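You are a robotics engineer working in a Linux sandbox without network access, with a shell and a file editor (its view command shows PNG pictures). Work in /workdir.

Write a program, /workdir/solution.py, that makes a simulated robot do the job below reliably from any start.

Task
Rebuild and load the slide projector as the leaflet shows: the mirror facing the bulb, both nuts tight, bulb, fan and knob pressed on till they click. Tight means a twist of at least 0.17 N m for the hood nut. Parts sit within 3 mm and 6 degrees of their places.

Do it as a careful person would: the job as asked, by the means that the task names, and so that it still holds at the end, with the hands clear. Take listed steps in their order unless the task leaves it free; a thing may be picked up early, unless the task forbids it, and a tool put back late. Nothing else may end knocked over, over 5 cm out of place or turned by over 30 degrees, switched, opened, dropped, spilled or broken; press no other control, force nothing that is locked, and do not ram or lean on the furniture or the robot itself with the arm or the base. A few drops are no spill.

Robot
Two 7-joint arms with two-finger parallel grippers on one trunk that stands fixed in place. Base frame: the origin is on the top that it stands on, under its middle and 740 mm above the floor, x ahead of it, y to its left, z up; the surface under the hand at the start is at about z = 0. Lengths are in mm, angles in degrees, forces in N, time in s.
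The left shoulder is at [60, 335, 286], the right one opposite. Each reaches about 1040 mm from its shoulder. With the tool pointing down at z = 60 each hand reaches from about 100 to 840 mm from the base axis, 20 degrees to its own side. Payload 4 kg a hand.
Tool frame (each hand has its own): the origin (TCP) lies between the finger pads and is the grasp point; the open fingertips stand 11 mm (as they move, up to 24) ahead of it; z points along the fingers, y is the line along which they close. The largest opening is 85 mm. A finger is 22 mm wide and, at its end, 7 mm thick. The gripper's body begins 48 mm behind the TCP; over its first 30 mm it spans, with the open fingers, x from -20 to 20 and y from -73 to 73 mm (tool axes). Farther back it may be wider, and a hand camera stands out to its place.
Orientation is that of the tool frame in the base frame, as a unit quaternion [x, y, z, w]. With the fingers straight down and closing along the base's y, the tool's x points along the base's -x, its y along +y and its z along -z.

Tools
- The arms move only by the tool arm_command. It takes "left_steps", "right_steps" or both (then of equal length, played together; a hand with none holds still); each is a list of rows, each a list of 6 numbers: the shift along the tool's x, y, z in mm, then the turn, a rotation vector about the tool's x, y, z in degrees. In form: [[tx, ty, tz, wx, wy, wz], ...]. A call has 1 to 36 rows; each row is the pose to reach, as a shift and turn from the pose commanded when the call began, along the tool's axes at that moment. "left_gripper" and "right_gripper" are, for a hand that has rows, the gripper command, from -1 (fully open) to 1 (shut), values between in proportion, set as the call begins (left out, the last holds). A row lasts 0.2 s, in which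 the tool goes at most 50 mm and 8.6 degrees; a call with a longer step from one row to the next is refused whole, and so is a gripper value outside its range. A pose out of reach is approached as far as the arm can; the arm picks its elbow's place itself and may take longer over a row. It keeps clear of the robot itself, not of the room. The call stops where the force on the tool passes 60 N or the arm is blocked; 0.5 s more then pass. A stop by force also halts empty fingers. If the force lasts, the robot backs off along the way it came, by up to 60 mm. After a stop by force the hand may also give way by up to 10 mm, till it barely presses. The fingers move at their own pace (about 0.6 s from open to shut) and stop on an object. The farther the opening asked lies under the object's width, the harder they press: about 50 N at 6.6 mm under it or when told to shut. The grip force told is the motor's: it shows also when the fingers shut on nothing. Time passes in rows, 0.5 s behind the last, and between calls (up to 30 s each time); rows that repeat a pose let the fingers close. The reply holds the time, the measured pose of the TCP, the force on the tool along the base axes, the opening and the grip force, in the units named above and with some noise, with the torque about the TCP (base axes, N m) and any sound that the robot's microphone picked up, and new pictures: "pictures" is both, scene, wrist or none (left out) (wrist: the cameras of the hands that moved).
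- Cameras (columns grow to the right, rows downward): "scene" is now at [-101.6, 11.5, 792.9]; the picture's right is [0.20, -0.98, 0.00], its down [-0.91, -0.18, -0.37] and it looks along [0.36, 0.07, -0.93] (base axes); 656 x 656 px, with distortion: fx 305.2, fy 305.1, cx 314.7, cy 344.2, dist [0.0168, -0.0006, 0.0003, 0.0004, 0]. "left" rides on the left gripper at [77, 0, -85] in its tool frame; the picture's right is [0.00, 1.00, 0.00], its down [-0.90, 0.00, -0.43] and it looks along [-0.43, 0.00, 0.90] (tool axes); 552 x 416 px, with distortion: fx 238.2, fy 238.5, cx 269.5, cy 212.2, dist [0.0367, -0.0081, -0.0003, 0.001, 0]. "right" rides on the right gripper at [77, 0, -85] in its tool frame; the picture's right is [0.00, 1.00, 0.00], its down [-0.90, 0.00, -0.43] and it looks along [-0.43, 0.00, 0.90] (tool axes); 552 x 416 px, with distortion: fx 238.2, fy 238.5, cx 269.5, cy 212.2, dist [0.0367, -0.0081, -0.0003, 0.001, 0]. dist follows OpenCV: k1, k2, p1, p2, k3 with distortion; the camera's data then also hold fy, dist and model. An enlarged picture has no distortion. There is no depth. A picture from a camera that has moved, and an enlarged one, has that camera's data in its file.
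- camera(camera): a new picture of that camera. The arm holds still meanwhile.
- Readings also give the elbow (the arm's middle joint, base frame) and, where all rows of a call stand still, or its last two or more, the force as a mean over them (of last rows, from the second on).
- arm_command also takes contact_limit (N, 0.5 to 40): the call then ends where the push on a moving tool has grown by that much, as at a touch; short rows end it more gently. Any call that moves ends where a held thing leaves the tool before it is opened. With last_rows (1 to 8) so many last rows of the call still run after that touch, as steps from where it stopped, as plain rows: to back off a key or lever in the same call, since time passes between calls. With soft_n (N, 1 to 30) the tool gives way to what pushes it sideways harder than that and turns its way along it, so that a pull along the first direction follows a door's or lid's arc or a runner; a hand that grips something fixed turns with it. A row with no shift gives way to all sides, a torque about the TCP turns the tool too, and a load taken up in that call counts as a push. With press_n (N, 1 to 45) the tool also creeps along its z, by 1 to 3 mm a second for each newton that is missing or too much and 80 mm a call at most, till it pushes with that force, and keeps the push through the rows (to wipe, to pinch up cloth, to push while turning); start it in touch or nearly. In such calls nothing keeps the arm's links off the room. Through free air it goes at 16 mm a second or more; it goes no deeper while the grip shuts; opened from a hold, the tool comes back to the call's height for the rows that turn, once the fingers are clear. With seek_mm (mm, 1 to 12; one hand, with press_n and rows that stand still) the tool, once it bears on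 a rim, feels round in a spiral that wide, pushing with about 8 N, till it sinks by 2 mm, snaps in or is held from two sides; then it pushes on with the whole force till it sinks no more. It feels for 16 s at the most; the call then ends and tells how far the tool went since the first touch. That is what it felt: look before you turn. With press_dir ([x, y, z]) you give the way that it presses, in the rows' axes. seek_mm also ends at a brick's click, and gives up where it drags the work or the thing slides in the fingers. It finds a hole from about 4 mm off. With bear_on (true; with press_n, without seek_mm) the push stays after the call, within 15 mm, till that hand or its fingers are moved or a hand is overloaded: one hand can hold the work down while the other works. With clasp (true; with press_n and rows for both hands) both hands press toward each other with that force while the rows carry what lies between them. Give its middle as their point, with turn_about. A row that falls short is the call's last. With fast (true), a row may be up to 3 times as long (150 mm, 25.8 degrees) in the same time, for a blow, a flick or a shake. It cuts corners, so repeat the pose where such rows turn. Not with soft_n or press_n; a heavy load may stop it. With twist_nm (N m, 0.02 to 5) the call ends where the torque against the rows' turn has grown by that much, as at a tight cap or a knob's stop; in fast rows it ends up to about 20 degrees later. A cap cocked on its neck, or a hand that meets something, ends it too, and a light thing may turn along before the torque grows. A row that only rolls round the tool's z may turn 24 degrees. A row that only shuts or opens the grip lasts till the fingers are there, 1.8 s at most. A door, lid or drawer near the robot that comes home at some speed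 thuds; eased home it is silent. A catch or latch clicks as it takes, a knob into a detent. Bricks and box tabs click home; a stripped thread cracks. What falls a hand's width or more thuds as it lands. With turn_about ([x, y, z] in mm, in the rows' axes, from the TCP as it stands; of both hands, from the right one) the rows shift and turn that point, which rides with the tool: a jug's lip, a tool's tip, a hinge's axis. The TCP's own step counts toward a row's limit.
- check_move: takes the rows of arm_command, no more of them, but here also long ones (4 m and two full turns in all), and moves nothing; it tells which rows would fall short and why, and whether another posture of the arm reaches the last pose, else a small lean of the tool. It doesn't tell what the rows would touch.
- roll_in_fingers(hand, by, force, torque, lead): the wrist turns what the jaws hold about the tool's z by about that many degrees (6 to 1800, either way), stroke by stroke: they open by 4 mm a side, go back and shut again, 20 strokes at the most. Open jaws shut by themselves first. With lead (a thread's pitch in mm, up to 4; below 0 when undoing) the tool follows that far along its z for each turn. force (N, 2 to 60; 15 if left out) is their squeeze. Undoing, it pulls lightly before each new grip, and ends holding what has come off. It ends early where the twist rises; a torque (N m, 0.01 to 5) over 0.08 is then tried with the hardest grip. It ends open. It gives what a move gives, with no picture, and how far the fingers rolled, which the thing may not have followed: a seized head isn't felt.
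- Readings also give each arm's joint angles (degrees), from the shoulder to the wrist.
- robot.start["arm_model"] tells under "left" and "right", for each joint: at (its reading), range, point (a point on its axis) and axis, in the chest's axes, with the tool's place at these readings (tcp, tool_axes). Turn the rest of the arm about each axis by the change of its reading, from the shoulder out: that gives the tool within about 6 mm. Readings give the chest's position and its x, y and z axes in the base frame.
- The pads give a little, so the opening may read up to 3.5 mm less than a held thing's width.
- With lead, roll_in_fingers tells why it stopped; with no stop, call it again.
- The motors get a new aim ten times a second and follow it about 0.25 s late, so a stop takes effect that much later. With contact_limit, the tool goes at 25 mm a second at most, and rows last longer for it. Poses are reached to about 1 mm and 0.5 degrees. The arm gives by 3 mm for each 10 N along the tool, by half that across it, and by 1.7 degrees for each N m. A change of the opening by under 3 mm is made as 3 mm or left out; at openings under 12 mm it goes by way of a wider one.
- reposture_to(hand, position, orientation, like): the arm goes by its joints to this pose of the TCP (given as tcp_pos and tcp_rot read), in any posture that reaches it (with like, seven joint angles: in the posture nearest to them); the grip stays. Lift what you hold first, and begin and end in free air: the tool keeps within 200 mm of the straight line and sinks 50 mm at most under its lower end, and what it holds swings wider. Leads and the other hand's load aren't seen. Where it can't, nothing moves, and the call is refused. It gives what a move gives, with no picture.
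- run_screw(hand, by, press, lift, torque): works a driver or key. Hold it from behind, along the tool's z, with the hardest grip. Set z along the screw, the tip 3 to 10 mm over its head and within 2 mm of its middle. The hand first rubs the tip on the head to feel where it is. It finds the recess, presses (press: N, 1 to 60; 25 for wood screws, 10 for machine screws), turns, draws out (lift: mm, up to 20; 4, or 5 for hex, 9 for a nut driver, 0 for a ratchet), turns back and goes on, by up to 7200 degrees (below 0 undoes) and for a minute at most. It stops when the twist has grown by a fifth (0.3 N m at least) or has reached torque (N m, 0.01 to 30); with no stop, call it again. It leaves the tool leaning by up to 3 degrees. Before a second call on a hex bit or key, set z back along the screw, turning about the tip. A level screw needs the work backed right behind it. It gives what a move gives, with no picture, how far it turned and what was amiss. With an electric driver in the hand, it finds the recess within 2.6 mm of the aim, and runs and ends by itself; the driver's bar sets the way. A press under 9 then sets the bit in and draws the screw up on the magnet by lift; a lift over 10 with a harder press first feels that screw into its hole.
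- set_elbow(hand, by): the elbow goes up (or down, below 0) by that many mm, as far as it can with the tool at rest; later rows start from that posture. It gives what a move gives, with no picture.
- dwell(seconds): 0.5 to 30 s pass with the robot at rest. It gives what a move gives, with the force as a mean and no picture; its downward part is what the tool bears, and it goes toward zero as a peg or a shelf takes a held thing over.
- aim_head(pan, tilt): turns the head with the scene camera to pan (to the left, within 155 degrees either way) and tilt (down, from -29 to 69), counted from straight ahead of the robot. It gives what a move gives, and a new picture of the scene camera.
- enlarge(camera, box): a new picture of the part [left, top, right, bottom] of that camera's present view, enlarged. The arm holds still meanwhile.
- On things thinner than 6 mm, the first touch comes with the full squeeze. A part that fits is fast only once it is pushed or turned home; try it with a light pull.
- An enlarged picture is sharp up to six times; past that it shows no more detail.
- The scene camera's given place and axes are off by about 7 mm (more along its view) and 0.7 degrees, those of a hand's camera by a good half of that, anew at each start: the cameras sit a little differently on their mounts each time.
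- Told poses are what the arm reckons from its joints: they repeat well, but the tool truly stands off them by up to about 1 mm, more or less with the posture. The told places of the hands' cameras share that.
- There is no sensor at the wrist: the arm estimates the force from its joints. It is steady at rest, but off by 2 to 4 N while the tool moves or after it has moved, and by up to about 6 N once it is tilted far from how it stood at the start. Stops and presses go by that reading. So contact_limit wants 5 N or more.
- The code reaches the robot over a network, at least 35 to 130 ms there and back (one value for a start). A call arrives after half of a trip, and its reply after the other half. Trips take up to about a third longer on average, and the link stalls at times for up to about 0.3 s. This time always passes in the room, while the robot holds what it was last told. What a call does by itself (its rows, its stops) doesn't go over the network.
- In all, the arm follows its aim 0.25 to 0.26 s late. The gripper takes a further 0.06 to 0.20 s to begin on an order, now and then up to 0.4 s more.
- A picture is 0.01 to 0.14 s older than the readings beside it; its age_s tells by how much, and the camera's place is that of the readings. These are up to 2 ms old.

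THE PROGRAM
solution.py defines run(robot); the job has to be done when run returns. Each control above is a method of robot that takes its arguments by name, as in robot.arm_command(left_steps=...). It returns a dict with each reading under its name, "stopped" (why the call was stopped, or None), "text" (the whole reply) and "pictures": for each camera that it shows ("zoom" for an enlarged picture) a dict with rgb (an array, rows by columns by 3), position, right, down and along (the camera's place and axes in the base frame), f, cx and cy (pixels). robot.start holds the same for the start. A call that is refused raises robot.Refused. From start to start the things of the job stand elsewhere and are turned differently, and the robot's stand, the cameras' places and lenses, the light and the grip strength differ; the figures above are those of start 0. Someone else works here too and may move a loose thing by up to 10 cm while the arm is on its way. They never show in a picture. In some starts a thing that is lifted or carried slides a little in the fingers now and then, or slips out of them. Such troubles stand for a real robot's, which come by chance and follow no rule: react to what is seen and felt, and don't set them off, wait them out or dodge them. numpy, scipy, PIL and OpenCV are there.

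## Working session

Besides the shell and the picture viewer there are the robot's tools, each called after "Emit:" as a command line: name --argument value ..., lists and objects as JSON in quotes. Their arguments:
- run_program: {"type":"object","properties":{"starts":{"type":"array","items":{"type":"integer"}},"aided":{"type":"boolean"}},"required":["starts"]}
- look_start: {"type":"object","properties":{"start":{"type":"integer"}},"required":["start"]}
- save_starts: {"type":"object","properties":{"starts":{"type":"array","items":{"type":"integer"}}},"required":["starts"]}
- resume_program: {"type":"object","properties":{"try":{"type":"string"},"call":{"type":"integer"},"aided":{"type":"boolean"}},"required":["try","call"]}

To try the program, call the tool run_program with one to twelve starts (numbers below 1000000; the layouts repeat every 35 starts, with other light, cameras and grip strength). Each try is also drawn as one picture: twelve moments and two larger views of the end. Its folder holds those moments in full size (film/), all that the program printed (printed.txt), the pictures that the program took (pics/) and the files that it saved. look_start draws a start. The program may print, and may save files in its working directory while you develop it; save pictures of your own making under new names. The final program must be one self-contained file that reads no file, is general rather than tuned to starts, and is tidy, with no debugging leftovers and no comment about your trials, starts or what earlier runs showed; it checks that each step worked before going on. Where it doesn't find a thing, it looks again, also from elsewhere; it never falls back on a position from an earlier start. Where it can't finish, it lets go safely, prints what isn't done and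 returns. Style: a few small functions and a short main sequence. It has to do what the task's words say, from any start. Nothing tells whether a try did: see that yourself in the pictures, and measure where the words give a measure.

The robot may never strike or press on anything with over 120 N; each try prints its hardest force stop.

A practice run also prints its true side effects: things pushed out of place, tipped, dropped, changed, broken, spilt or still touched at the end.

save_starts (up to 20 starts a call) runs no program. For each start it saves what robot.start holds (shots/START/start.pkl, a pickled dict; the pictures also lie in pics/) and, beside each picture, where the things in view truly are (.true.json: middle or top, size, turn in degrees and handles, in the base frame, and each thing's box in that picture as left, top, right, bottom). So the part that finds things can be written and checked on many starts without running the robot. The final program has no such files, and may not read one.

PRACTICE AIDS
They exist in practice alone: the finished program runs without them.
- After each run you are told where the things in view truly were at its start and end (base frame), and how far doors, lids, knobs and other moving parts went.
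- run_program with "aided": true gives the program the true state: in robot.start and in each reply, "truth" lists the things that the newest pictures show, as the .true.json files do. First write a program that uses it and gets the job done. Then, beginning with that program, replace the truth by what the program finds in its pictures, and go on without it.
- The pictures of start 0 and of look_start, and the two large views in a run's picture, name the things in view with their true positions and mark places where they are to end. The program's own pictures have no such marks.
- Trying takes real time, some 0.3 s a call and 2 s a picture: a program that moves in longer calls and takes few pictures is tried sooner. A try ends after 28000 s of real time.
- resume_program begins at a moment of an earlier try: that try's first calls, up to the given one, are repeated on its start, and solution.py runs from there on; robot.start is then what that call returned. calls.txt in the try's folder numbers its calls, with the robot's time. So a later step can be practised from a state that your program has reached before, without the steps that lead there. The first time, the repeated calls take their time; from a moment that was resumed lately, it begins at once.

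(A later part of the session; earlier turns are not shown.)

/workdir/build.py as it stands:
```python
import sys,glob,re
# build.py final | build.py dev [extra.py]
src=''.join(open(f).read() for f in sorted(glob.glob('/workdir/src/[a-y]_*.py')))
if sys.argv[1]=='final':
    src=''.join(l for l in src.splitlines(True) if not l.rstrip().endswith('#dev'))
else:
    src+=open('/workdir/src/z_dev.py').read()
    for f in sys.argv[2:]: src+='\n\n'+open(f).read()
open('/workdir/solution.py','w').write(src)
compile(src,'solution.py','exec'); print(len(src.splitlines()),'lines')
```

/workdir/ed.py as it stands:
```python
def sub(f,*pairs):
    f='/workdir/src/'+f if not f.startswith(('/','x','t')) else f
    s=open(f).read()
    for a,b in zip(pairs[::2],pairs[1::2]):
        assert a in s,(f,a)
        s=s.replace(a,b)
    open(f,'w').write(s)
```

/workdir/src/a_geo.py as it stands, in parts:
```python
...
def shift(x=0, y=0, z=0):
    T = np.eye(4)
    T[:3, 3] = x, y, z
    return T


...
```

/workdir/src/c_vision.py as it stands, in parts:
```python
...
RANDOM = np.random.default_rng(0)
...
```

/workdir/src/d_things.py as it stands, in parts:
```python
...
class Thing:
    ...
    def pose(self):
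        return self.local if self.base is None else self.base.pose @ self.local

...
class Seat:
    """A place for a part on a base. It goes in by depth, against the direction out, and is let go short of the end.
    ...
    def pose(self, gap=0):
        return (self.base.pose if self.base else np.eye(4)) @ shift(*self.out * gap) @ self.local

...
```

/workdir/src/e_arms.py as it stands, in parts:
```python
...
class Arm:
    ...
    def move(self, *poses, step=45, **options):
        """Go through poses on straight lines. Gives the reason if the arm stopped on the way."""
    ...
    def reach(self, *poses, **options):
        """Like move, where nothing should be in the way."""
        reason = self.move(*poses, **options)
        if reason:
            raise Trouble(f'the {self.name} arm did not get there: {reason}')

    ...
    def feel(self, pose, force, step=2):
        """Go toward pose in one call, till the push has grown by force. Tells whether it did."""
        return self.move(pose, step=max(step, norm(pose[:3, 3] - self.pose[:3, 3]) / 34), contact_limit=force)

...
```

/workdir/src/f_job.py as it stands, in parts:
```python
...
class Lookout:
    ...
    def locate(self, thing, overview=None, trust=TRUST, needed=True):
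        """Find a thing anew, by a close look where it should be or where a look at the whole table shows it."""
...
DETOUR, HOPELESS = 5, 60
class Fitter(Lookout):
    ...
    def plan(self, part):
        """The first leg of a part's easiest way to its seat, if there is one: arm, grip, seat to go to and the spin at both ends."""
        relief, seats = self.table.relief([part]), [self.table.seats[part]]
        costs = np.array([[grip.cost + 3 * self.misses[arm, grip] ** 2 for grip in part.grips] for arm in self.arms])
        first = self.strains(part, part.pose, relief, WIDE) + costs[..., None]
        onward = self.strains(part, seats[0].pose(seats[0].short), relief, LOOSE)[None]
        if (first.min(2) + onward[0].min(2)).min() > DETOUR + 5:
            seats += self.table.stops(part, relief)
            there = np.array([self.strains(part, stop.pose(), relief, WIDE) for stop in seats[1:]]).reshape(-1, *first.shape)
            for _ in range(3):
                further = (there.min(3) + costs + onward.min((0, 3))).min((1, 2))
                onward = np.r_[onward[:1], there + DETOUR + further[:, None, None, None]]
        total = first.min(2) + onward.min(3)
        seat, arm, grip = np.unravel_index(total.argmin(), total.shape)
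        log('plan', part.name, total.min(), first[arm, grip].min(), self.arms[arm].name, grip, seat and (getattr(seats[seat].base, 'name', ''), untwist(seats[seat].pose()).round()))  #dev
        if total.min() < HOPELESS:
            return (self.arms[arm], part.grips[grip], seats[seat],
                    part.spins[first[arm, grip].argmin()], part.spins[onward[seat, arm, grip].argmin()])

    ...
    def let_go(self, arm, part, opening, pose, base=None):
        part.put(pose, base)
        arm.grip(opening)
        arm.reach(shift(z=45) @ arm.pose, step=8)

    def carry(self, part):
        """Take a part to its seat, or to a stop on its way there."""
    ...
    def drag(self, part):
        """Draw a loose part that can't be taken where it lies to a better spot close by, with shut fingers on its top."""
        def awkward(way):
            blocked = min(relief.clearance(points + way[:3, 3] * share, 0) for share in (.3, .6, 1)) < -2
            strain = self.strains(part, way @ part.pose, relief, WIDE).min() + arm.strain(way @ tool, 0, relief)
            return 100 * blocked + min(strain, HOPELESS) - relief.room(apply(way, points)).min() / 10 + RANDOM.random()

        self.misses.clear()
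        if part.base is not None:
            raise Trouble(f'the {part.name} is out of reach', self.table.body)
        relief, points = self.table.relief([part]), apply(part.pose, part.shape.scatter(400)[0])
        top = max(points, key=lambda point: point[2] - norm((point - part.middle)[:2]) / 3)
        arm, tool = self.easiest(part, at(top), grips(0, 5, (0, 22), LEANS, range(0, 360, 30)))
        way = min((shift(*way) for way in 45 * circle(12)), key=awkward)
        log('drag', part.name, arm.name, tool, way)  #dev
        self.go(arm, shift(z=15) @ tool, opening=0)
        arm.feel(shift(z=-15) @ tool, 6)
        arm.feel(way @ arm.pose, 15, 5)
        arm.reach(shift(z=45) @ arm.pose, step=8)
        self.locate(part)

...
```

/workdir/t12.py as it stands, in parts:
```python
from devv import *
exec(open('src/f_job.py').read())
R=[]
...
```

```bash
cd /workdir; ./lg 026_start115 | grep -v '^marks\|^match\|^there\|^pin\|^truth' | head -70; sed -n '/^drag /,+8p' runs/026_start115/log.txt | cut -c1-250 | head -70
```

```text
plan fan inf inf left 0 0 
drag fan left [496.6 40.8 67.2 170. -45.6 17.9] [-22.5 39. 0. 0. 0. 0. ] 
locate fan 1.29 0.27 [498.4 48. 25. 112.9 -96.7 70. ] [1]
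plan fan inf inf left 0 0 
drag fan left [496.9 40.9 67.2 170. -45.6 17.9] [-22.5 39. 0. 0. 0. 0. ] 
locate fan 1.29 0.21 [498.4 48. 24.8 112.8 -96.7 70. ] [2]
plan fan inf inf left 0 0 
drag fan left [496.9 40.9 67. 170. -45.6 17.9] [-22.5 39. 0. 0. 0. 0. ] 
locate fan 1.27 0.27 [498.4 47.8 24.9 112.6 -96.9 69.9] [3]
plan fan inf inf left 0 0 
drag fan left [496.9 40.7 67.2 170. -45.6 17.9] [-22.5 39. 0. 0. 0. 0. ] 
locate fan 1.28 0.27 [498.4 47.9 25.2 112.9 -96.6 70. ] [4]
plan fan inf inf left 0 0 
drag fan left [496.9 40.9 67.4 170. -45.6 17.9] [-22.5 39. 0. 0. 0. 0. ] 
locate fan 1.28 0.25 [498.3 47.9 24.9 112.9 -96.7 70.1] [5]
plan fan inf inf left 0 0 
drag fan left [496.8 40.9 67.2 170. -45.6 17.9] [-22.5 39. 0. 0. 0. 0. ] 
locate fan 1.28 0.11 [498.3 47.9 25. 113. -96.4 70. ] [6]
plan fan inf inf left 0 0 
drag fan left [496.8 40.9 67.3 170. -45.6 17.9] [-22.5 39. 0. 0. 0. 0. ] 
locate fan 1.29 0.23 [498.4 47.9 24.8 113.1 -96.4 70. ] [7]
plan fan inf inf left 0 0 
drag fan left [496.9 40.8 67.1 170. -45.6 17.9] [-22.5 39. 0. 0. 0. 0. ] 
locate fan 1.26 4.24 [494.1 50. 24.9 135.1 -32.4 55.5] [8]
plan fan inf inf left 0 0 
drag fan left [495.9 46.6 67.4 170. -45.6 17.9] [-22.5 -39. 0. 0. 0. 0. ] 
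locate fan 1.29 0.79 [493.6 50.6 25. 135.3 -32.2 55.8] [9]
plan fan inf inf left 0 0 
drag fan left [495.4 47.2 67.5 170. -45.6 17.9] [-22.5 39. 0. 0. 0. 0. ] 
locate fan 1.31 0.14 [493.6 50.5 24.9 135.3 -32.1 55.8] [10]
plan fan inf inf left 0 0 
drag fan left [495.4 47.1 67.4 170. -45.6 17.9] [-22.5 39. 0. 0. 0. 0. ] 
locate fan 1.30 0.12 [493.7 50.5 25. 135.2 -32.2 55.7] [11]
plan fan inf inf left 0 0 
drag fan left [495.5 47.1 67.5 170. -45.6 17.9] [-22.5 39. 0. 0. 0. 0. ] 
locate fan 1.30 0.21 [493.6 50.6 25. 135.2 -32.4 55.6] [12]
plan fan inf inf left 0 0 
drag fan left [495.4 47.2 67.4 170. -45.6 17.9] [-22.5 39. 0. 0. 0. 0. ] 
locate fan 1.29 0.47 [493.7 50.4 25.3 135.2 -32.3 55.6] [13]
plan fan inf inf left 0 0 
drag fan left [495.5 47. 67.8 170. -45.6 17.9] [-22.5 -39. 0. 0. 0. 0. ] 
locate fan 1.07 12.05 [484.2 36.6 26. 23.6 126.7 -11.4] [14]
plan fan 31.92 5.70 right 34 ('', array([ 490., -290., 26., 97., 97., -47.])) 
refit fan 1.19 [ 0.71 0.99 -0.82] [-0.02 -0.06 0.83] [15]
held fan 1.01 [-1.24 0.1 0.73 0.01 1.67 -0.05] [16]
held fan 1.01 [ 0.54 0.03 -0.43 0.02 -1.29 0.02] [17]
gap fan -1.21 [ 1.2 -0.07 0.44] False 
locate fan 1.37 1.01 [ 489.3 -288.9 24.8 125.4 -25. 12.5] [18]
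plan fan 23.43 5.05 right 17 ('', array([ 530., -390., 14., -31., 31., 86.])) 
refit fan 1.32 [ 0.14 -0.04 0.45] [-0. 0.02 0.02] [19]
held fan 0.96 [ 0.02 0.02 0. -0.32 -0.32 -0.34] [20]
held fan 0.97 [ 0.09 0.02 -0.12 0.01 0.16 -0.11] [21]
gap fan -0.64 [ 0.03 0.38 -0.81] False 
locate fan 1.29 16.74 [ 528.4 -394.3 -0.1 0. 0. -178.8] [22]
plan fan 0.61 0.04 right 0 0 
refit fan 1.38 [-0.03 -0.03 0.1 ] [ 0.01 0.01 -0.06] [23]
held fan 0.84 [ 0.26 0.02 -0.19 0.21 -0.45 -0.06] [24]
held fan 0.84 [-0.31 0.03 0.15 -0.01 0.52 0.02] [26]
gap fan 1.53 [ 0.68 -0.2 1.53] False 
press 16 1.11 0 
press 30 0.21 1 
==== checkpoint fan call 345 cpu 723.18 
drag bulb right [131.6 16. 42. 127.3 127.3 -0. ] [ 0. 45. 0. 0. 0. 0.] 
locate bulb 1.25 0.53 [136.1 38.2 8.8 59.8 -74.7 59.8] [28]
dragged bulb [-0.17 0.47 -0.17] 
drag rear nut right [ 305.9 -329.8 39.8 -179. 0. 18.8] [-39. 22.5 0. 0. 0. 0. ] 
locate rear nut 1.34 46.08 [ 255.3 -310.4 0. 0. -0. 18.8] [29]
dragged rear nut [-41.39 22.42 0.02] 
drag magazine right [ 215.2 -404. 52.4 -163.9 43.9 36.3] [ 22.5 -39. 0. 0. 0. 0. ] 
locate magazine 1.37 24.13 [ 203.7 -404.5 -0.1 -0. 0. 173.2] [30]
drag fan left [496.6  40.8  67.2 170.  -45.6  17.9] [-22.5  39.    0.    0.    0.    0. ] 
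   #116 t=349.6 arm_command left 11 [ 69.8 -69.9 102.6   0.5 -15.3 -12.6] {'left_gripper': 1.0} -> [397.6, 165.5, 210.2] F[-1.1, 1.8, 1.7] o0.0 q[ 15  11   0 116 -17  47  54] 
   #117 t=352.5 arm_command left 11 [123.1 -31.2 160.1  10.7  -0.7 -27.6] {'left_gripper': 1.0} -> [496.9, 40.9, 83.2] F[-1.3, 0.5, 0.4] o0.0 q[ 41  37  11 103 -12  29   6] 
   #118 t=355.8 arm_command left 17 [-6.9  0.3 30.3 -0.1 -0.4  0.2] {'contact_limit': 6} -> [497.1, 40.6, 65.0] F[-1.6, 0.8, 0.4] o0.0 q[ 40  39  10 103 -12  26   7] ["stopped in row 13 (left hand): the force on the tool changed by as much as was ask
   #119 t=358.4 arm_command left 10 [-38.1 -22.4  -8.4  -0.    0.    0. ] {'contact_limit': 15} -> [474.1, 79.7, 65.8] F[2.0, 0.0, -1.6] o0.0 q[ 36  35   8 111 -12  22  11] 
   #120 t=360.5 arm_command left 7 [  9.3   0.3 -44.    0.    0.    0. ]  -> [474.1, 79.6, 109.9] F[0.1, 0.1, -0.7] o0.0 q[ 38  30  10 109 -11  30   9] 
   #121 t=364.0 arm_command left 10 [ 10.1  17.4 -78.2  -0.  -12.    3.5] {'left_gripper': -1.0} -> [460.0, 68.1, 189.0] F[1.1, -0.5, 0.6] o84.7 q[40 29 11 91 -6 61  6] 
   #123 t=368.3 arm_command left 17 [ 72.1  35.   -2.4  15.6 -27.3  58.5] {'left_gripper': -1.0} -> [500.8, -1.1, 190.9] F[-2.5, -0.7, 0.5] o84.7 q[50 55  6 48 17 98 47] 
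   #125 t=372.8 arm_command left 18 [-17.9  35.5   9.9  30.4   0.1  52. ] {'left_gripper': -1.0} -> [466.7, 22.0, 191.3] F[0.1, -0.4, -1.7] o84.7 q[51 30 -5 97 41 55 74] 
drag fan left [496.9  40.9  67.2 170.  -45.6  17.9] [-22.5  39.    0.    0.    0.    0. ] 
   #127 t=407.2 arm_command left 15 [ -1.4   1.8  32.4  -2.1  15.8 -62.9] {'left_gripper': 1.0} -> [481.5, 31.0, 164.5] F[0.5, 0.3, -0.5] o0.0 q[45 29  3 99 17 41 38] 
   #128 t=410.6 arm_command left 14 [ -7.3  10.2  83.4 -10.2   3.3 -62.8] {'left_gripper': 1.0} -> [496.5, 41.0, 81.6] F[0.1, 0.1, 0.9] o0.0 q[ 39  37   8 102  -8  30   3] 
   #129 t=413.8 arm_command left 16 [-5.7 -0.1 28.9  0.   0.1  0.2] {'contact_limit': 6} -> [498.0, 40.4, 64.8] F[0.6, -0.7, 0.5] o0.0 q[ 38  39   7 103  -8  26   4] ["stopped in row 12 (left hand): the force on the tool changed by as much as was ask
   #130 t=416.6 arm_command left 11 [-38.1 -22.5  -8.3  -0.   -0.   -0. ] {'contact_limit': 15} -> [474.8, 79.4, 65.0] F[0.5, -0.8, 0.1] o0.0 q[ 35  35   6 111  -8  22   6] 
   #131 t=418.6 arm_command left 7 [  9.6   0.1 -44.   -0.   -0.   -0. ]  -> [475.4, 79.8, 109.9] F[-0.1, 1.1, 0.0] o0.0 q[ 36  30   7 109  -7  29   5] 
   #132 t=422.1 arm_command left 10 [  9.6  17.8 -78.4  -0.2 -12.3   3.7] {'left_gripper': -1.0} -> [460.1, 68.3, 188.8] F[-0.9, -0.2, 0.7] o85.0 q[38 29  7 90 -4 61  4] 
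   #134 t=426.4 arm_command left 17 [ 72.3  34.8  -3.3  15.7 -26.8  58.2] {'left_gripper': -1.0} -> [500.2, -1.6, 191.2] F[-1.8, 0.9, -0.6] o85.0 q[49 54  1 49 20 98 44] 
   #136 t=431.0 arm_command left 18 [-18.6  34.6  10.1  29.9  -0.1  52.3] {'left_gripper': -1.0} -> [467.4, 21.4, 191.8] F[1.6, -0.2, -2.3] o85.0 q[49 31 -8 96 42 57 73] 
drag fan left [496.9  40.9  67.  170.  -45.6  17.9] [-22.5  39.    0.    0.    0.    0. ] 
   #138 t=465.4 arm_command left 15 [ -1.3   2.   32.5  -1.8  15.8 -62.9] {'left_gripper': 1.0} -> [482.4, 31.1, 164.8] F[0.9, -0.4, 0.8] o0.0 q[42 29 -2 99 21 42 35] 
   #139 t=468.8 arm_command left 14 [ -6.8  11.4  83.6 -10.4   3.5 -63.4] {'left_gripper': 1.0} -> [496.2, 40.7, 81.8] F[-0.3, 0.9, 1.0] o0.0 q[ 37  37   4 102  -4  29  -1] 
   #140 t=471.9 arm_command left 16 [-5.8 -0.6 29.2  0.  -0.3  0.3] {'contact_limit': 6} -> [497.0, 40.5, 64.6] F[-0.3, -0.6, 2.3] o0.0 q[ 37  39   5 103  -5  26   1] ["stopped in row 12 (left hand): the force on the tool changed by as much as was as
   #141 t=474.7 arm_command left 11 [-38.  -22.7  -8.3   0.   -0.   -0. ] {'contact_limit': 15} -> [474.4, 79.4, 65.0] F[0.3, -0.3, 1.9] o0.0 q[ 33  35   3 111  -5  22   4] 
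   #142 t=476.8 arm_command left 7 [  9.4   0.3 -44.    0.   -0.   -0. ]  -> [474.4, 79.9, 109.5] F[0.0, 0.5, -1.5] o0.0 q[ 34  30   4 109  -4  29   3] 
   #143 t=480.3 arm_command left 10 [ 10.3  17.6 -78.4  -0.1 -12.1   3.9] {'left_gripper': -1.0} -> [460.6, 67.5, 188.9] F[0.0, 0.3, -0.3] o85.0 q[36 29  4 90 -2 61  2] 
   #145 t=484.5 arm_command left 17 [ 71.4  34.7  -2.8  15.8 -26.9  58.5] {'left_gripper': -1.0} -> [500.3, -0.7, 190.6] F[-0.8, 1.1, -0.2] o85.0 q[48 55 -2 48 23 99 44] 
   #147 t=489.0 arm_command left 18 [-17.6  34.8   9.5  30.2   0.1  51.7] {'left_gripper': -1.0} -> [466.8, 21.2, 191.4] F[0.8, 0.2, -0.4] o85.0 q[ 47  31 -11  97  44  57  71] 
drag fan left [496.9  40.7  67.2 170.  -45.6  17.9] [-22.5  39.    0.    0.    0.    0. ] 
   #149 t=523.4 arm_command left 15 [ -1.4   2.1  32.5  -2.1  15.8 -62.8] {'left_gripper': 1.0} -> [481.6, 30.6, 163.9] F[0.2, -0.8, 0.9] o0.0 q[40 29 -5 99 23 42 33] 
   #150 t=526.8 arm_command left 14 [ -7.7  10.1  82.8 -10.1   3.2 -62.8] {'left_gripper': 1.0} -> [497.3, 41.3, 82.4] F[1.3, 0.7, 0.4] o0.0 q[ 35  37   2 102  -1  30  -3] 
   #151 t=530.0 arm_command left 17 [-6.2  0.8 29.6 -0.   0.2 -0.3] {'contact_limit': 6} -> [497.5, 40.3, 64.7] F[-0.5, 0.3, 2.2] o0.0 q[ 35  39   2 103  -1  26  -3] ["stopped in row 13 (left hand): the force on the tool changed by as much as was ask
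   #152 t=532.6 arm_command left 10 [-38.  -22.6  -8.1  -0.   -0.   -0. ] {'contact_limit': 15} -> [474.9, 79.6, 65.3] F[0.2, 0.0, -1.3] o0.0 q[ 32  35   1 111   0  22  -1] 
   #153 t=534.7 arm_command left 7 [  9.4  -0.1 -44.   -0.   -0.   -0. ]  -> [474.3, 79.6, 109.6] F[0.5, 0.9, 0.1] o0.0 q[ 32  30   1 109   0  29  -1] 
   #154 t=538.4 arm_command left 10 [ 10.3  16.8 -78.6  -0.5 -12.1   3.9] {'left_gripper': -1.0} -> [460.1, 68.3, 188.8] F[-1.0, 2.0, 1.4] o85.0 q[33 29  0 91  0 60  0] 
   #156 t=542.6 arm_command left 17 [ 72.4  35.1  -2.6  15.6 -27.3  58.5] {'left_gripper': -1.0} -> [500.3, -0.8, 190.9] F[-1.9, -0.8, 0.9] o85.0 q[ 46  55  -5  48  25 100  42] 
   #158 t=547.1 arm_command left 18 [-17.7  34.7   9.6  30.2   0.1  52.2] {'left_gripper': -1.0} -> [467.8, 21.3, 192.3] F[0.9, -1.0, -1.1] o85.0 q[ 43  31 -16  96  46  59  70] 
drag fan left [496.9  40.9  67.4 170.  -45.6  17.9] [-22.5  39.    0.    0.    0.    0. ] 
   #160 t=581.7 arm_command left 15 [ -1.2   2.4  32.4  -1.9  15.5 -63. ] {'left_gripper': 1.0} -> [482.5, 31.0, 164.4] F[-1.9, 0.5, 0.1] o0.0 q[ 36  29 -10  99  26  43  30] 
   #161 t=585.1 arm_command left 14 [ -7.7  11.1  82.7 -10.    3.  -63. ] {'left_gripper': 1.0} -> [496.5, 41.2, 82.8] F[-0.7, 2.1, 1.0] o0.0 q[ 33  37  -1 102   4  29  -7] 
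   #162 t=588.5 arm_command left 17 [-5.8  0.2 29.8 -0.2  0.1  0.1] {'contact_limit': 6} -> [497.0, 40.5, 64.7] F[-0.1, 1.7, 1.3] o0.0 q[ 33  39  -1 102   4  27  -7] ["stopped in row 13 (left hand): the force on the tool changed by as much as was ask
   #163 t=591.3 arm_command left 11 [-38.1 -22.6  -7.9  -0.   -0.    0. ] {'contact_limit': 15} -> [474.0, 79.9, 64.7] F[0.1, -1.1, -0.4] o0.0 q[ 30  36  -2 110   4  22  -5] 
   #164 t=593.3 arm_command left 7 [  9.3  -0.3 -44.   -0.   -0.    0. ]  -> [474.2, 79.7, 109.4] F[1.3, 0.0, -2.7] o0.0 q[ 30  30  -2 108   4  29  -5] 
   #165 t=596.9 arm_command left 10 [ 10.3  16.5 -79.1  -0.7 -11.9   3.7] {'left_gripper': -1.0} -> [460.5, 68.6, 189.1] F[0.4, 1.6, -0.8] o84.7 q[29 29 -5 90  2 60 -1] 
   #167 t=601.1 arm_command left 17 [ 72.2  35.3  -2.   15.8 -27.7  58.3] {'left_gripper': -1.0} -> [500.5, -0.5, 190.9] F[-1.0, -1.1, -0.2] o84.7 q[ 45  55  -9  48  28 100  41] 
   #169 t=605.6 arm_command left 18 [-17.6  34.8   9.4  30.5   0.3  52. ] {'left_gripper': -1.0} -> [467.0, 21.6, 192.5] F[0.3, 1.5, -1.8] o84.7 q[ 41  32 -20  96  48  60  68] 
drag fan left [496.8  40.9  67.2 170.  -45.6  17.9] [-22.5  39.    0.    0.    0.    0. ] 
   #171 t=640.1 arm_command left 15 [ -1.4   2.1  32.6  -2.   15.5 -62.9] {'left_gripper': 1.0} -> [482.0, 31.1, 164.1] F[-0.4, 1.2, 0.0] o0.0 q[ 34  30 -14  99  29  44  28] 
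   #172 t=643.5 arm_command left 14 [ -6.9  10.2  82.9 -10.    3.6 -63.2] {'left_gripper': 1.0} -> [497.3, 40.6, 82.1] F[0.0, 1.8, 0.9] o0.0 q[ 31  37  -4 102   7  29 -10] 
   #173 t=646.6 arm_command left 16 [-7.   0.  29.1  0.  -0.4 -0.1] {'contact_limit': 6} -> [497.8, 40.5, 65.0] F[-0.8, 1.9, 1.4] o0.0 q[ 31  39  -4 103   8  26 -10] ["stopped in row 12 (left hand): the force on the tool changed by as much as was ask
   #174 t=649.2 arm_command left 10 [-38.1 -22.4  -8.4  -0.    0.    0. ] {'contact_limit': 15} -> [474.8, 78.9, 65.6] F[1.2, 1.0, 0.2] o0.0 q[ 28  36  -5 110   8  22  -8] 
   #175 t=651.3 arm_command left 7 [  9.4   0.2 -44.    0.    0.   -0. ]  -> [474.6, 79.3, 110.2] F[-0.1, 1.0, -0.2] o0.0 q[ 26  31  -6 108   7  29  -7] 
   #176 t=654.8 arm_command left 10 [  9.7  17.1 -78.   -0.2 -12.1   3.6] {'left_gripper': -1.0} -> [460.0, 68.0, 188.2] F[-0.3, 2.1, 0.1] o85.0 q[28 30 -9 90  5 60 -4] 
   #178 t=659.1 arm_command left 17 [ 72.2  34.7  -3.1  15.5 -27.4  58.5] {'left_gripper': -1.0} -> [500.9, -0.9, 190.9] F[-1.7, 1.5, -1.1] o85.0 q[ 44  55 -12  48  30 101  40] 
   #180 t=663.5 arm_command left 18 [-18.   35.3   9.7  30.2  -0.   52.2] {'left_gripper': -1.0} -> [466.8, 21.5, 192.3] F[0.0, 0.1, -0.4] o85.0 q[ 39  33 -23  96  50  62  67] 
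drag fan left [496.8  40.9  67.3 170.  -45.6  17.9] [-22.5  39.    0.    0.    0.    0. ] 
   #182 t=697.9 arm_command left 15 [ -1.3   1.8  32.6  -1.8  15.9 -62.9] {'left_gripper': 1.0} -> [482.0, 31.2, 165.0] F[-0.1, 0.3, -0.2] o0.0 q[ 32  30 -16  99  31  45  26] 
   #183 t=701.4 arm_command left 14 [ -6.9  10.7  83.7 -10.2   3.5 -63. ] {'left_gripper': 1.0} -> [496.8, 40.3, 81.6] F[-0.1, 2.0, 0.8] o0.0 q[ 29  38  -7 102  10  30 -12] 
   #184 t=704.4 arm_command left 16 [-6.3 -0.7 28.7  0.4  0.1 -0. ] {'contact_limit': 6} -> [497.1, 40.9, 64.6] F[-0.3, 0.8, 2.4] o0.0 q[ 30  39  -6 103  10  27 -13] ["stopped in row 12 (left hand): the force on the tool changed by as much as was ask
   #185 t=707.2 arm_command left 11 [-38.1 -22.5  -8.1  -0.   -0.   -0. ] {'contact_limit': 15} -> [474.1, 80.2, 64.5] F[1.5, 0.0, -0.3] o0.0 q[ 27  36  -6 111  11  22 -11] 
   #186 t=709.2 arm_command left 7 [  9.4  -0.1 -44.   -0.   -0.   -0. ]  -> [474.3, 79.3, 109.2] F[-1.7, 0.0, -0.7] o0.0 q[ 26  31  -8 108  10  29 -10] 
   #187 t=713.0 arm_command left 10 [ 10.2  16.5 -79.1  -0.5 -12.1   3.7] {'left_gripper': -1.0} -> [459.7, 69.0, 189.1] F[0.7, 1.9, 1.0] o85.0 q[ 25  30 -12  91   6  60  -5] 
   #189 t=717.2 arm_command left 17 [ 73.   35.4  -2.1  15.7 -27.5  58.5] {'left_gripper': -1.0} -> [500.5, -1.1, 190.5] F[-0.6, 1.8, -1.5] o85.0 q[ 43  56 -14  48  31 101  39] 
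   #191 t=721.8 arm_command left 18 [-18.2  35.1   9.3  30.1   0.2  51.9] {'left_gripper': -1.0} -> [466.8, 21.1, 192.4] F[0.4, 1.6, -0.9] o85.0 q[ 38  33 -26  96  51  63  66] 
drag fan left [496.9  40.8  67.1 170.  -45.6  17.9] [-22.5  39.    0.    0.    0.    0. ] 
   #193 t=756.3 arm_command left 15 [ -1.5   2.2  32.7  -1.9  15.6 -63. ] {'left_gripper': 1.0} -> [481.9, 30.7, 164.4] F[0.7, 0.9, 0.2] o0.0 q[ 30  31 -18  99  33  46  24] 
   #194 t=759.8 arm_command left 14 [ -7.5  10.2  83.3 -10.1   3.4 -62.6] {'left_gripper': 1.0} -> [497.1, 41.0, 82.4] F[-0.3, 0.9, 0.7] o0.0 q[ 29  38  -8 102  12  30 -15] 
   #195 t=763.0 arm_command left 17 [-6.4  0.4 29.6 -0.2 -0.1 -0.1] {'contact_limit': 6} -> [497.2, 40.9, 64.8] F[-0.5, 1.5, 2.0] o0.0 q[ 28  39  -8 102  12  27 -14] ["stopped in row 13 (left hand): the force on the tool changed by as much as was ask
   #196 t=765.9 arm_command left 11 [-38.1 -22.4  -8.2   0.    0.    0. ] {'contact_limit': 15} -> [474.7, 80.6, 64.2] F[0.4, -0.2, 0.4] o0.0 q[ 25  36  -8 110  13  22 -12] 
   #197 t=767.9 arm_command left 7 [  9.3   0.3 -44.   -0.   -0.    0. ]  -> [474.4, 80.2, 109.4] F[-2.5, 0.5, -3.4] o0.0 q[ 23  31 -11 108  11  30 -11] 
   #198 t=771.4 arm_command left 10 [ 10.4  18.  -78.5  -0.  -12.    3.6] {'left_gripper': -1.0} -> [460.5, 67.5, 188.9] F[0.7, 3.3, 1.4] o85.0 q[ 24  30 -14  90   8  61  -6] 
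```

```bash
cd /workdir; ./lg 026_start115 | grep '^drag' | tail -4; cat > e3.py <<'EOF'
from ed import sub
sub('f_job.py',
"""        arm.feel(way @ arm.pose, 15, 5)
""", """        arm.move(way @ arm.pose, step=3, press_n=6, press_dir=(-arm.pose[2, :3]).tolist())
""",
"""        arm.reach(shift(z=45) @ arm.pose, step=8)
        self.locate(part)
""", """        arm.reach(shift(z=60) @ arm.pose, step=8)
        self.locate(part)
""",
"+ RANDOM.random()", "+ RANDOM.uniform(0, 8)",
"""        if (first.min(2) + onward[0].min(2)).min() > DETOUR + 5:
""", """        if first.min() < HOPELESS and (first.min(2) + onward[0].min(2)).min() > DETOUR + 5:
""")
EOF
python3 e3.py; python3 build.py dev x5.py
```

```text
drag magazine right [ 215.2 -404. 52.4 -163.9 43.9 36.3] [ 22.5 -39. 0. 0. 0. 0. ] 
dragged magazine [ 14.25 -19.47 -0.09] 
drag knob right [ 427. -445.8 42. -173.9 46.6 0. ] [ 39. -22.5 0. 0. 0. 0. ] 
dragged knob [ 0.04 -0.57 0.12] 
1679 lines
```

Emit:
resume_program --try "025_start115" --call 115 --aided true

```text
start 115: the program ran to its end; ended at 775 s after 148 calls; force stops 0; side effects: none; picture: runs/027_start115/film.png
truly, at the start (base frame, mm): projector body middle [330.0, 70.0, 58.0], turned -90.0 degrees; red-framed mirror middle [257.0, 397.0, 29.0], turned -122.0 degrees; condenser lens middle [295.0, 458.0, 29.0], turned -122.0 degrees; green heat filter middle [276.0, 427.0, 29.0], turned -122.0 degrees; condenser lens middle [238.0, 366.0, 29.0], turned -122.0 degrees; lamp hood middle [495.0, 377.0, 40.0], turned -103.0 degrees; projection lens middle [355.0, -261.0, 24.0], turned -133.0 degrees; slide magazine middle [204.0, -404.0, 13.0], turned 173.0 degrees; white photo slide middle [136.0, -148.0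, 31.0], turned -57.0 degrees; blue photo slide middle [84.0, -68.0, 31.0], turned -57.0 degrees; yellow photo slide middle [170.0, -202.0, 31.0], turned -57.0 degrees; green photo slide middle [101.0, -95.0, 31.0], turned -57.0 degrees; red photo slide middle [153.0, -175.0, 31.0], turned -57.0 degrees; orange photo slide middle [118.0, -121.0, 31.0], turned -57.0 degrees; projector bulb middle [131.0, 14.0, 9.0], turned 167.0 degrees; orange fan middle [471.0, 186.0, 16.0], turned 58.0 degrees
truly, at the end (base frame, mm): projector body middle [330.0, 70.0, 58.0], turned -90.0 degrees; red-framed mirror middle [257.0, 397.0, 29.0], turned -122.0 degrees; condenser lens middle [295.0, 458.0, 29.0], turned -122.0 degrees; green heat filter middle [276.0, 427.0, 29.0], turned -122.0 degrees; condenser lens middle [238.0, 366.0, 29.0], turned -122.0 degrees; lamp hood middle [495.0, 377.0, 40.0], turned -103.0 degrees; projection lens middle [355.0, -261.0, 24.0], turned -133.0 degrees; slide magazine middle [181.0, -442.0, 13.0], turned 170.0 degrees; white photo slide middle [136.0, -148.0, 31.0], turned -57.0 degrees; blue photo slide middle [84.0, -68.0, 31.0], turned -57.0 degrees; yellow photo slide middle [170.0, -202.0, 31.0], turned -57.0 degrees; green photo slide middle [101.0, -95.0, 31.0], turned -57.0 degrees; red photo slide middle [153.0, -175.0, 31.0], turned -57.0 degrees; orange photo slide middle [118.0, -121.0, 31.0], turned -57.0 degrees; projector bulb middle [131.0, 12.0, 9.0], turned 166.0 degrees; orange fan middle [370.0, 185.0, 60.0], turned 0.0 degrees
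```

```bash
cd /workdir; ./lg 027_start115 | grep -v '^marks\|^match\|^there\|^pin\|^truth\|^held\|^refit' | head -40; sed -n '/^drag bulb/,+6p' runs/027_start115/log.txt | cut -c1-260
```

```text
plan fan inf inf left 0 0 
drag fan left [496.6 40.8 67.2 170. -45.6 17.9] [-39. -22.5 0. 0. 0. 0. ] 
locate fan 1.30 10.31 [489.6 36.8 25.4 -38.5 132.6 -53.9] [1]
plan fan inf inf left 0 0 
drag fan left [490.4 35.2 67.3 170. -45.6 17.9] [-22.5 -39. 0. 0. 0. 0. ] 
locate fan 1.37 10.85 [ 483.6 22.2 25.1 -150.4 38.5 -76.2] [2]
plan fan 35.83 9.62 right 34 ('', array([ 490., -290., 26., 97., 97., -47.])) 
gap fan -1.12 [ 0.61 -0.09 1.02] False 
locate fan 1.42 1.73 [ 489.9 -291.9 26.2 97.7 97.6 -45.5] [6]
plan fan 20.99 11.47 right 28 ('', array([ 290., -190., 14., 21., 36., -57.])) 
gap fan -0.01 [-0.23 0.17 -0.21] False 
locate fan 1.31 17.12 [ 287.5 -185.3 0.1 -0. -0. -18. ] [10]
plan fan 0.65 0.02 left 0 0 
gap fan 1.28 [ 0.37 -0.11 1.28] False 
press 16 1.25 0 
press 30 0.15 1 
==== checkpoint fan call 215 cpu 100.35 
drag bulb left [ 131.6 16. 42. -127.3 127.3 0. ] [ 0. 45. 0. 0. 0. 0.] 
locate bulb 1.24 1.44 [136.1 36.3 9. 59.4 -75.3 59.2] [16]
dragged bulb [-0.44 -1.37 -0.07] 
drag rear nut left [ 289.8 -320.5 39.8 150.1 -86.6 15.8] [ 22.5 -39. 0. 0. 0. 0. ] 
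locate rear nut 1.29 48.75 [ 319.3 -374.6 0. -0. 0. -13.6] [17]
dragged rear nut [ 21.95 -42.89 0.01] 
drag magazine right [ 215.2 -404. 52.4 -163.9 43.9 36.3] [-22.5 -39. 0. 0. 0. 0. ] 
locate magazine 1.36 43.82 [ 181.1 -442. -0.1 -0. -0. -9.9] [18]
dragged magazine [-22.33 -37.71 -0.12] 
drag knob right [ 427. -445.8 42. -173.9 46.6 0. ] [45. 0. 0. 0. 0. 0.] 
locate knob 1.39 45.87 [ 471.7 -447.2 0.3 -0. 0. -12.4] [19]
dragged knob [44.51 -1.18 0.28] 
==== end call 263 cpu 124.62 
drag bulb left [ 131.6   16.    42.  -127.3  127.3    0. ] [ 0. 45.  0.  0.  0.  0.] 
   #216 t=628.5 arm_command left 12 [-121.6  265.7   73.7    0.     0.5   59.8] {'left_gripper': 1.0} -> [131.6, 15.9, 56.0] F[-0.3, 1.1, 2.4] o0.0 q[ 62  30 -20 128  26  25 -13] 
   #217 t=631.2 arm_command left 16 [-0.1  0.2 29.  -0.5 -0.   0.2] {'contact_limit': 6} -> [132.2, 16.1, 41.5] F[-0.3, 0.7, 1.6] o0.0 q[ 63  33 -18 129  27  22 -14] ["stopped in row 10 (left hand): the force on the tool changed by as much as was asked; the co
   #218 t=635.0 arm_command left 16 [-45.   -0.1  -0.    0.    0.    0. ] {'press_n': 6, 'press_dir': [4.00119235532178e-06, -0.0028288429952125736, 0.9999959988076448]} -> [132.2, 60.9, 27.6] F[-0.5, 0.4, 0.4] o0.0 q[ 65  32 -13 137  31  13 -16] 
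   #219 t=637.5 arm_command left 9 [ -0.    0.2 -60.    0.    0.    0. ]  -> [132.3, 60.7, 87.4] F[-0.2, -0.2, -0.3] o0.0 q[ 54  22 -26 134  21  27  -8] 
   #220 t=641.0 arm_command left 9 [ -5.9  12.1 -93.    0.   -0.2 -12.5] {'left_gripper': -1.0} -> [120.8, 66.5, 180.7] F[-0.4, 0.7, 0.3] o85.0 q[ 42   8 -38 126   7  48  -8] 
   #222 t=644.7 arm_command left 14 [ 71.4 -35.3  -2.6 -16.  -27.1 -58.8] {'left_gripper': -1.0} -> [170.2, 4.6, 183.1] F[-0.2, 0.7, 1.5] o85.0 q[ 39  32 -24  99  -9  73 -40] 
```

```bash
cd /workdir
(OMP_NUM_THREADS=1 python3 t12.py 0 1 2 3 4 5 > tmp/o1.txt 2>&1 & OMP_NUM_THREADS=1 python3 t12.py 6 7 8 9 10 11 > tmp/o2.txt 2>&1; wait); cat tmp/o1.txt tmp/o2.txt | cut -c1-330; sed -i "s#^RESUME = .*#RESUME = None#" x1.py; head -3 x1.py; python3 build.py dev x1.py; cat sm
```

```text
0 [6, 6] fan:6.4l6 bulb:10.9l8 mirror:3.9r2 rear c:3.8l16 heat f:4.2l16 front :6.7l11 hood:0.6l1 rear n:1.7r2 front :5.6l2 knob:4.3l4 lens:5.9l4 magazi:4.5r0 white :2.4l0 blue s:2.4l0 yellow:2.8l0 green :2.5l0 red sl:2.5l0 orange:2.5l0 20
1 [6, 6] fan:0.5l0 bulb:26.4r4* bulb:9.5r8 mirror:1.7r0 rear c:1.7r0 heat f:3.8l16 front :6.2l16 hood:0.6l1 rear n:1.8r2 front :1.5r1 knob:1.9r0 lens:2.3r13 magazi:4.3l0 white :2.8l0 blue s:2.2r0 yellow:3.5l0 green :2.3l0 red sl:2.3l0 orange:2.3l0 20
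2 [6, 6] fan:0.7r0 bulb:15.3r11* bulb:9.1r7 mirror:3.2r2 rear c:1.8r0 heat f:6.6r16 front :11.0l13 hood:0.3l1 rear n:1.6r2 front :3.7r2 knob:3.7l2 lens:2.4r13 magazi:9.6l0 white :3.2r9 blue s:2.3l0 yellow:6.1r2 green :2.3l0 red sl:5.8l1 orange:2.4l0 21
3 [6, 6] fan:1.0r0 bulb:13.0l4* bulb:7.4r8 mirror:2.6l4 rear c:3.4l2 heat f:3.7l16 front :5.7l14 hood:3.4l5 rear n:1.6r1 front :3.4r2 knob:1.5r0 lens:2.3r4 magazi:4.3r0 white :2.2l0 blue s:2.2l0 yellow:3.7l0 green :2.2l0 red sl:2.9l0 orange:2.3l0 21
4 [6, 6] fan:3.9r2 bulb:13.6r11* bulb:7.5l8 mirror:2.9r2 rear c:3.1l2 heat f:3.6l16 front :6.1l16 hood:2.5l5 rear n:1.5l1 front :1.5l1 knob:2.2r0 lens:2.7r4 magazi:4.2l0 white :3.3l0 blue s:2.2l0 yellow:4.8l0 green :2.3l0 red sl:4.3l0 orange:2.3l0 22
5 [6, 6] fan:5.4r4 bulb:11.5l0 mirror:3.8l8 rear c:2.7l2 heat f:3.6l16 front :6.9l16 hood:2.1l5 rear n:1.4l1 front :1.5r2 knob:1.6r0 lens:3.0r4 magazi:4.4l0 white :4.7l1 blue s:2.3l0 yellow:10.8l9 green :2.4l0 red sl:7.0l0 orange:3.1l0 25
6 [6, 6] fan:1.3l2 bulb:15.6r11* bulb:10.0l7 mirror:1.8r0 rear c:1.9r0 heat f:3.3r14 front :7.7r14 hood:2.8l4 rear n:1.8l2 front :1.6r0 knob:6.1l2 lens:3.8r13 magazi:2.0r0 white :3.2r9 blue s:2.4l0 yellow:5.8r11 green :2.6l0 red sl:5.8r11 orange:3.4l0 21
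7 [6, 6] fan:0.8l0 bulb:12.8l0 mirror:2.5l4 rear c:2.3l0 heat f:2.8l14 front :5.3l14 hood:0.5l1 rear n:1.7l1 front :1.5r2 knob:1.8r0 lens:2.0l4 magazi:4.4r0 white :3.3l9 blue s:2.2r0 yellow:6.4l2 green :2.2r0 red sl:3.2l0 orange:2.4r0 19
8 [6, 4] fan:1.4l0 bulb:11.7l0 mirror:5.6l37 rear c:5.2l18 heat f:5.6l18 front :7.8l18 hood:0.8l1 rear n:1.5l1 front :1.5l1 knob:2.7r2 lens:2.1r13 magazi:4.3r0 white :2.4l7 blue s:2.1r0 yellow:3.7l0 green :2.2r0 red sl:2.5l0 orange:2.5l0 19
9 [6, 6] fan:6.5r4 bulb:16.6l12* bulb:8.7r7 mirror:2.3r0 rear c:3.6l16 heat f:3.6l16 front :4.5r7 hood:0.6l0 rear n:1.6r0 front :3.3l1 knob:1.5r0 lens:4.1r13 magazi:2.2r0 white :2.3l0 blue s:2.3l0 yellow:2.3l0 green :2.3l0 red sl:2.3l0 orange:2.3l0 19
10 [6, 6] fan:0.7l0 bulb:15.9r11* bulb:9.8r0 mirror:3.2l4 rear c:2.7l0 heat f:3.7l16 front :7.1l16 hood:1.3l1 rear n:1.6l0 front :1.6l1 knob:1.5r0 lens:2.0r13 magazi:9.3r4* magazi:1.7r0 white :2.9l0 blue s:4.3l2 yellow:3.1l0 green :3.6l2 red sl:2.3l0 orange:3.5l0 22
11 [6, 6] fan:1.0l2 bulb:17.2r11* bulb:12.0l9 mirror:4.6r2 rear c:3.1r1 heat f:3.6l16 front :6.2l16 hood:2.3l4 rear n:2.9l2 front :2.4l2 knob:1.5r0 lens:2.3r4 magazi:4.8r0 white :2.1r7 blue s:2.3l0 yellow:2.8r0 green :2.3l0 red sl:3.0r0 orange:2.3l0 31
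RESUME = None
DROPS = 0
_Fitter = Fitter
1670 lines
#!/usr/bin/env python3
# sm RUN.. : one line per start
import sys,re,glob
for pat in sys.argv[1:]:
  for d in sorted(glob.glob(f'/workdir/runs/{pat}*'),key=lambda s:int(s.split('start')[1])):
    cur=''
    for l in open(d+'/log.txt'):
        w=l.split()
        if not w: continue
        if w[0]=='plan': m=re.search(r'(\S+) \S+ (left|right) (\d+) (.)',l); cur+=f' {w[1][:4]}:{m[2][0]}{m[3]}'+('*' if m[4]=='(' else '')
        elif w[0]=='gap': cur+=' g'+re.search(r' (-?\d+\.\d)\d ',l)[1]+'!'*('True' in l)
        elif w[0]=='press': cur+=f' p{w[1]}:{w[2][:-1]}'+'!'*int(w[3])
        elif w[0]=='tighten': cur+=f' T{w[1][:-1]}'
        elif w[0]=='locate': cur+=' L'+re.search(r' (-?\d+\.\d\d) ',l)[1]
        elif w[0]=='DROP': cur+=' DROP'
        elif w[0]=='review': cur+=' REV'+l[7:l.index(']')+1]
        elif w[0]=='inspect': cur+=' i'+re.search(r' (-?\d+\.\d\d) ',l)[1]
        elif 'Error' in l or w[0]=='trouble': cur+=' <<'+l.replace('trouble ','').strip()[:90]+'>>'
        elif w[0]=='====': cur+=f' #{w[-3]}|'
    print(d.split('/')[-1],cur)
```

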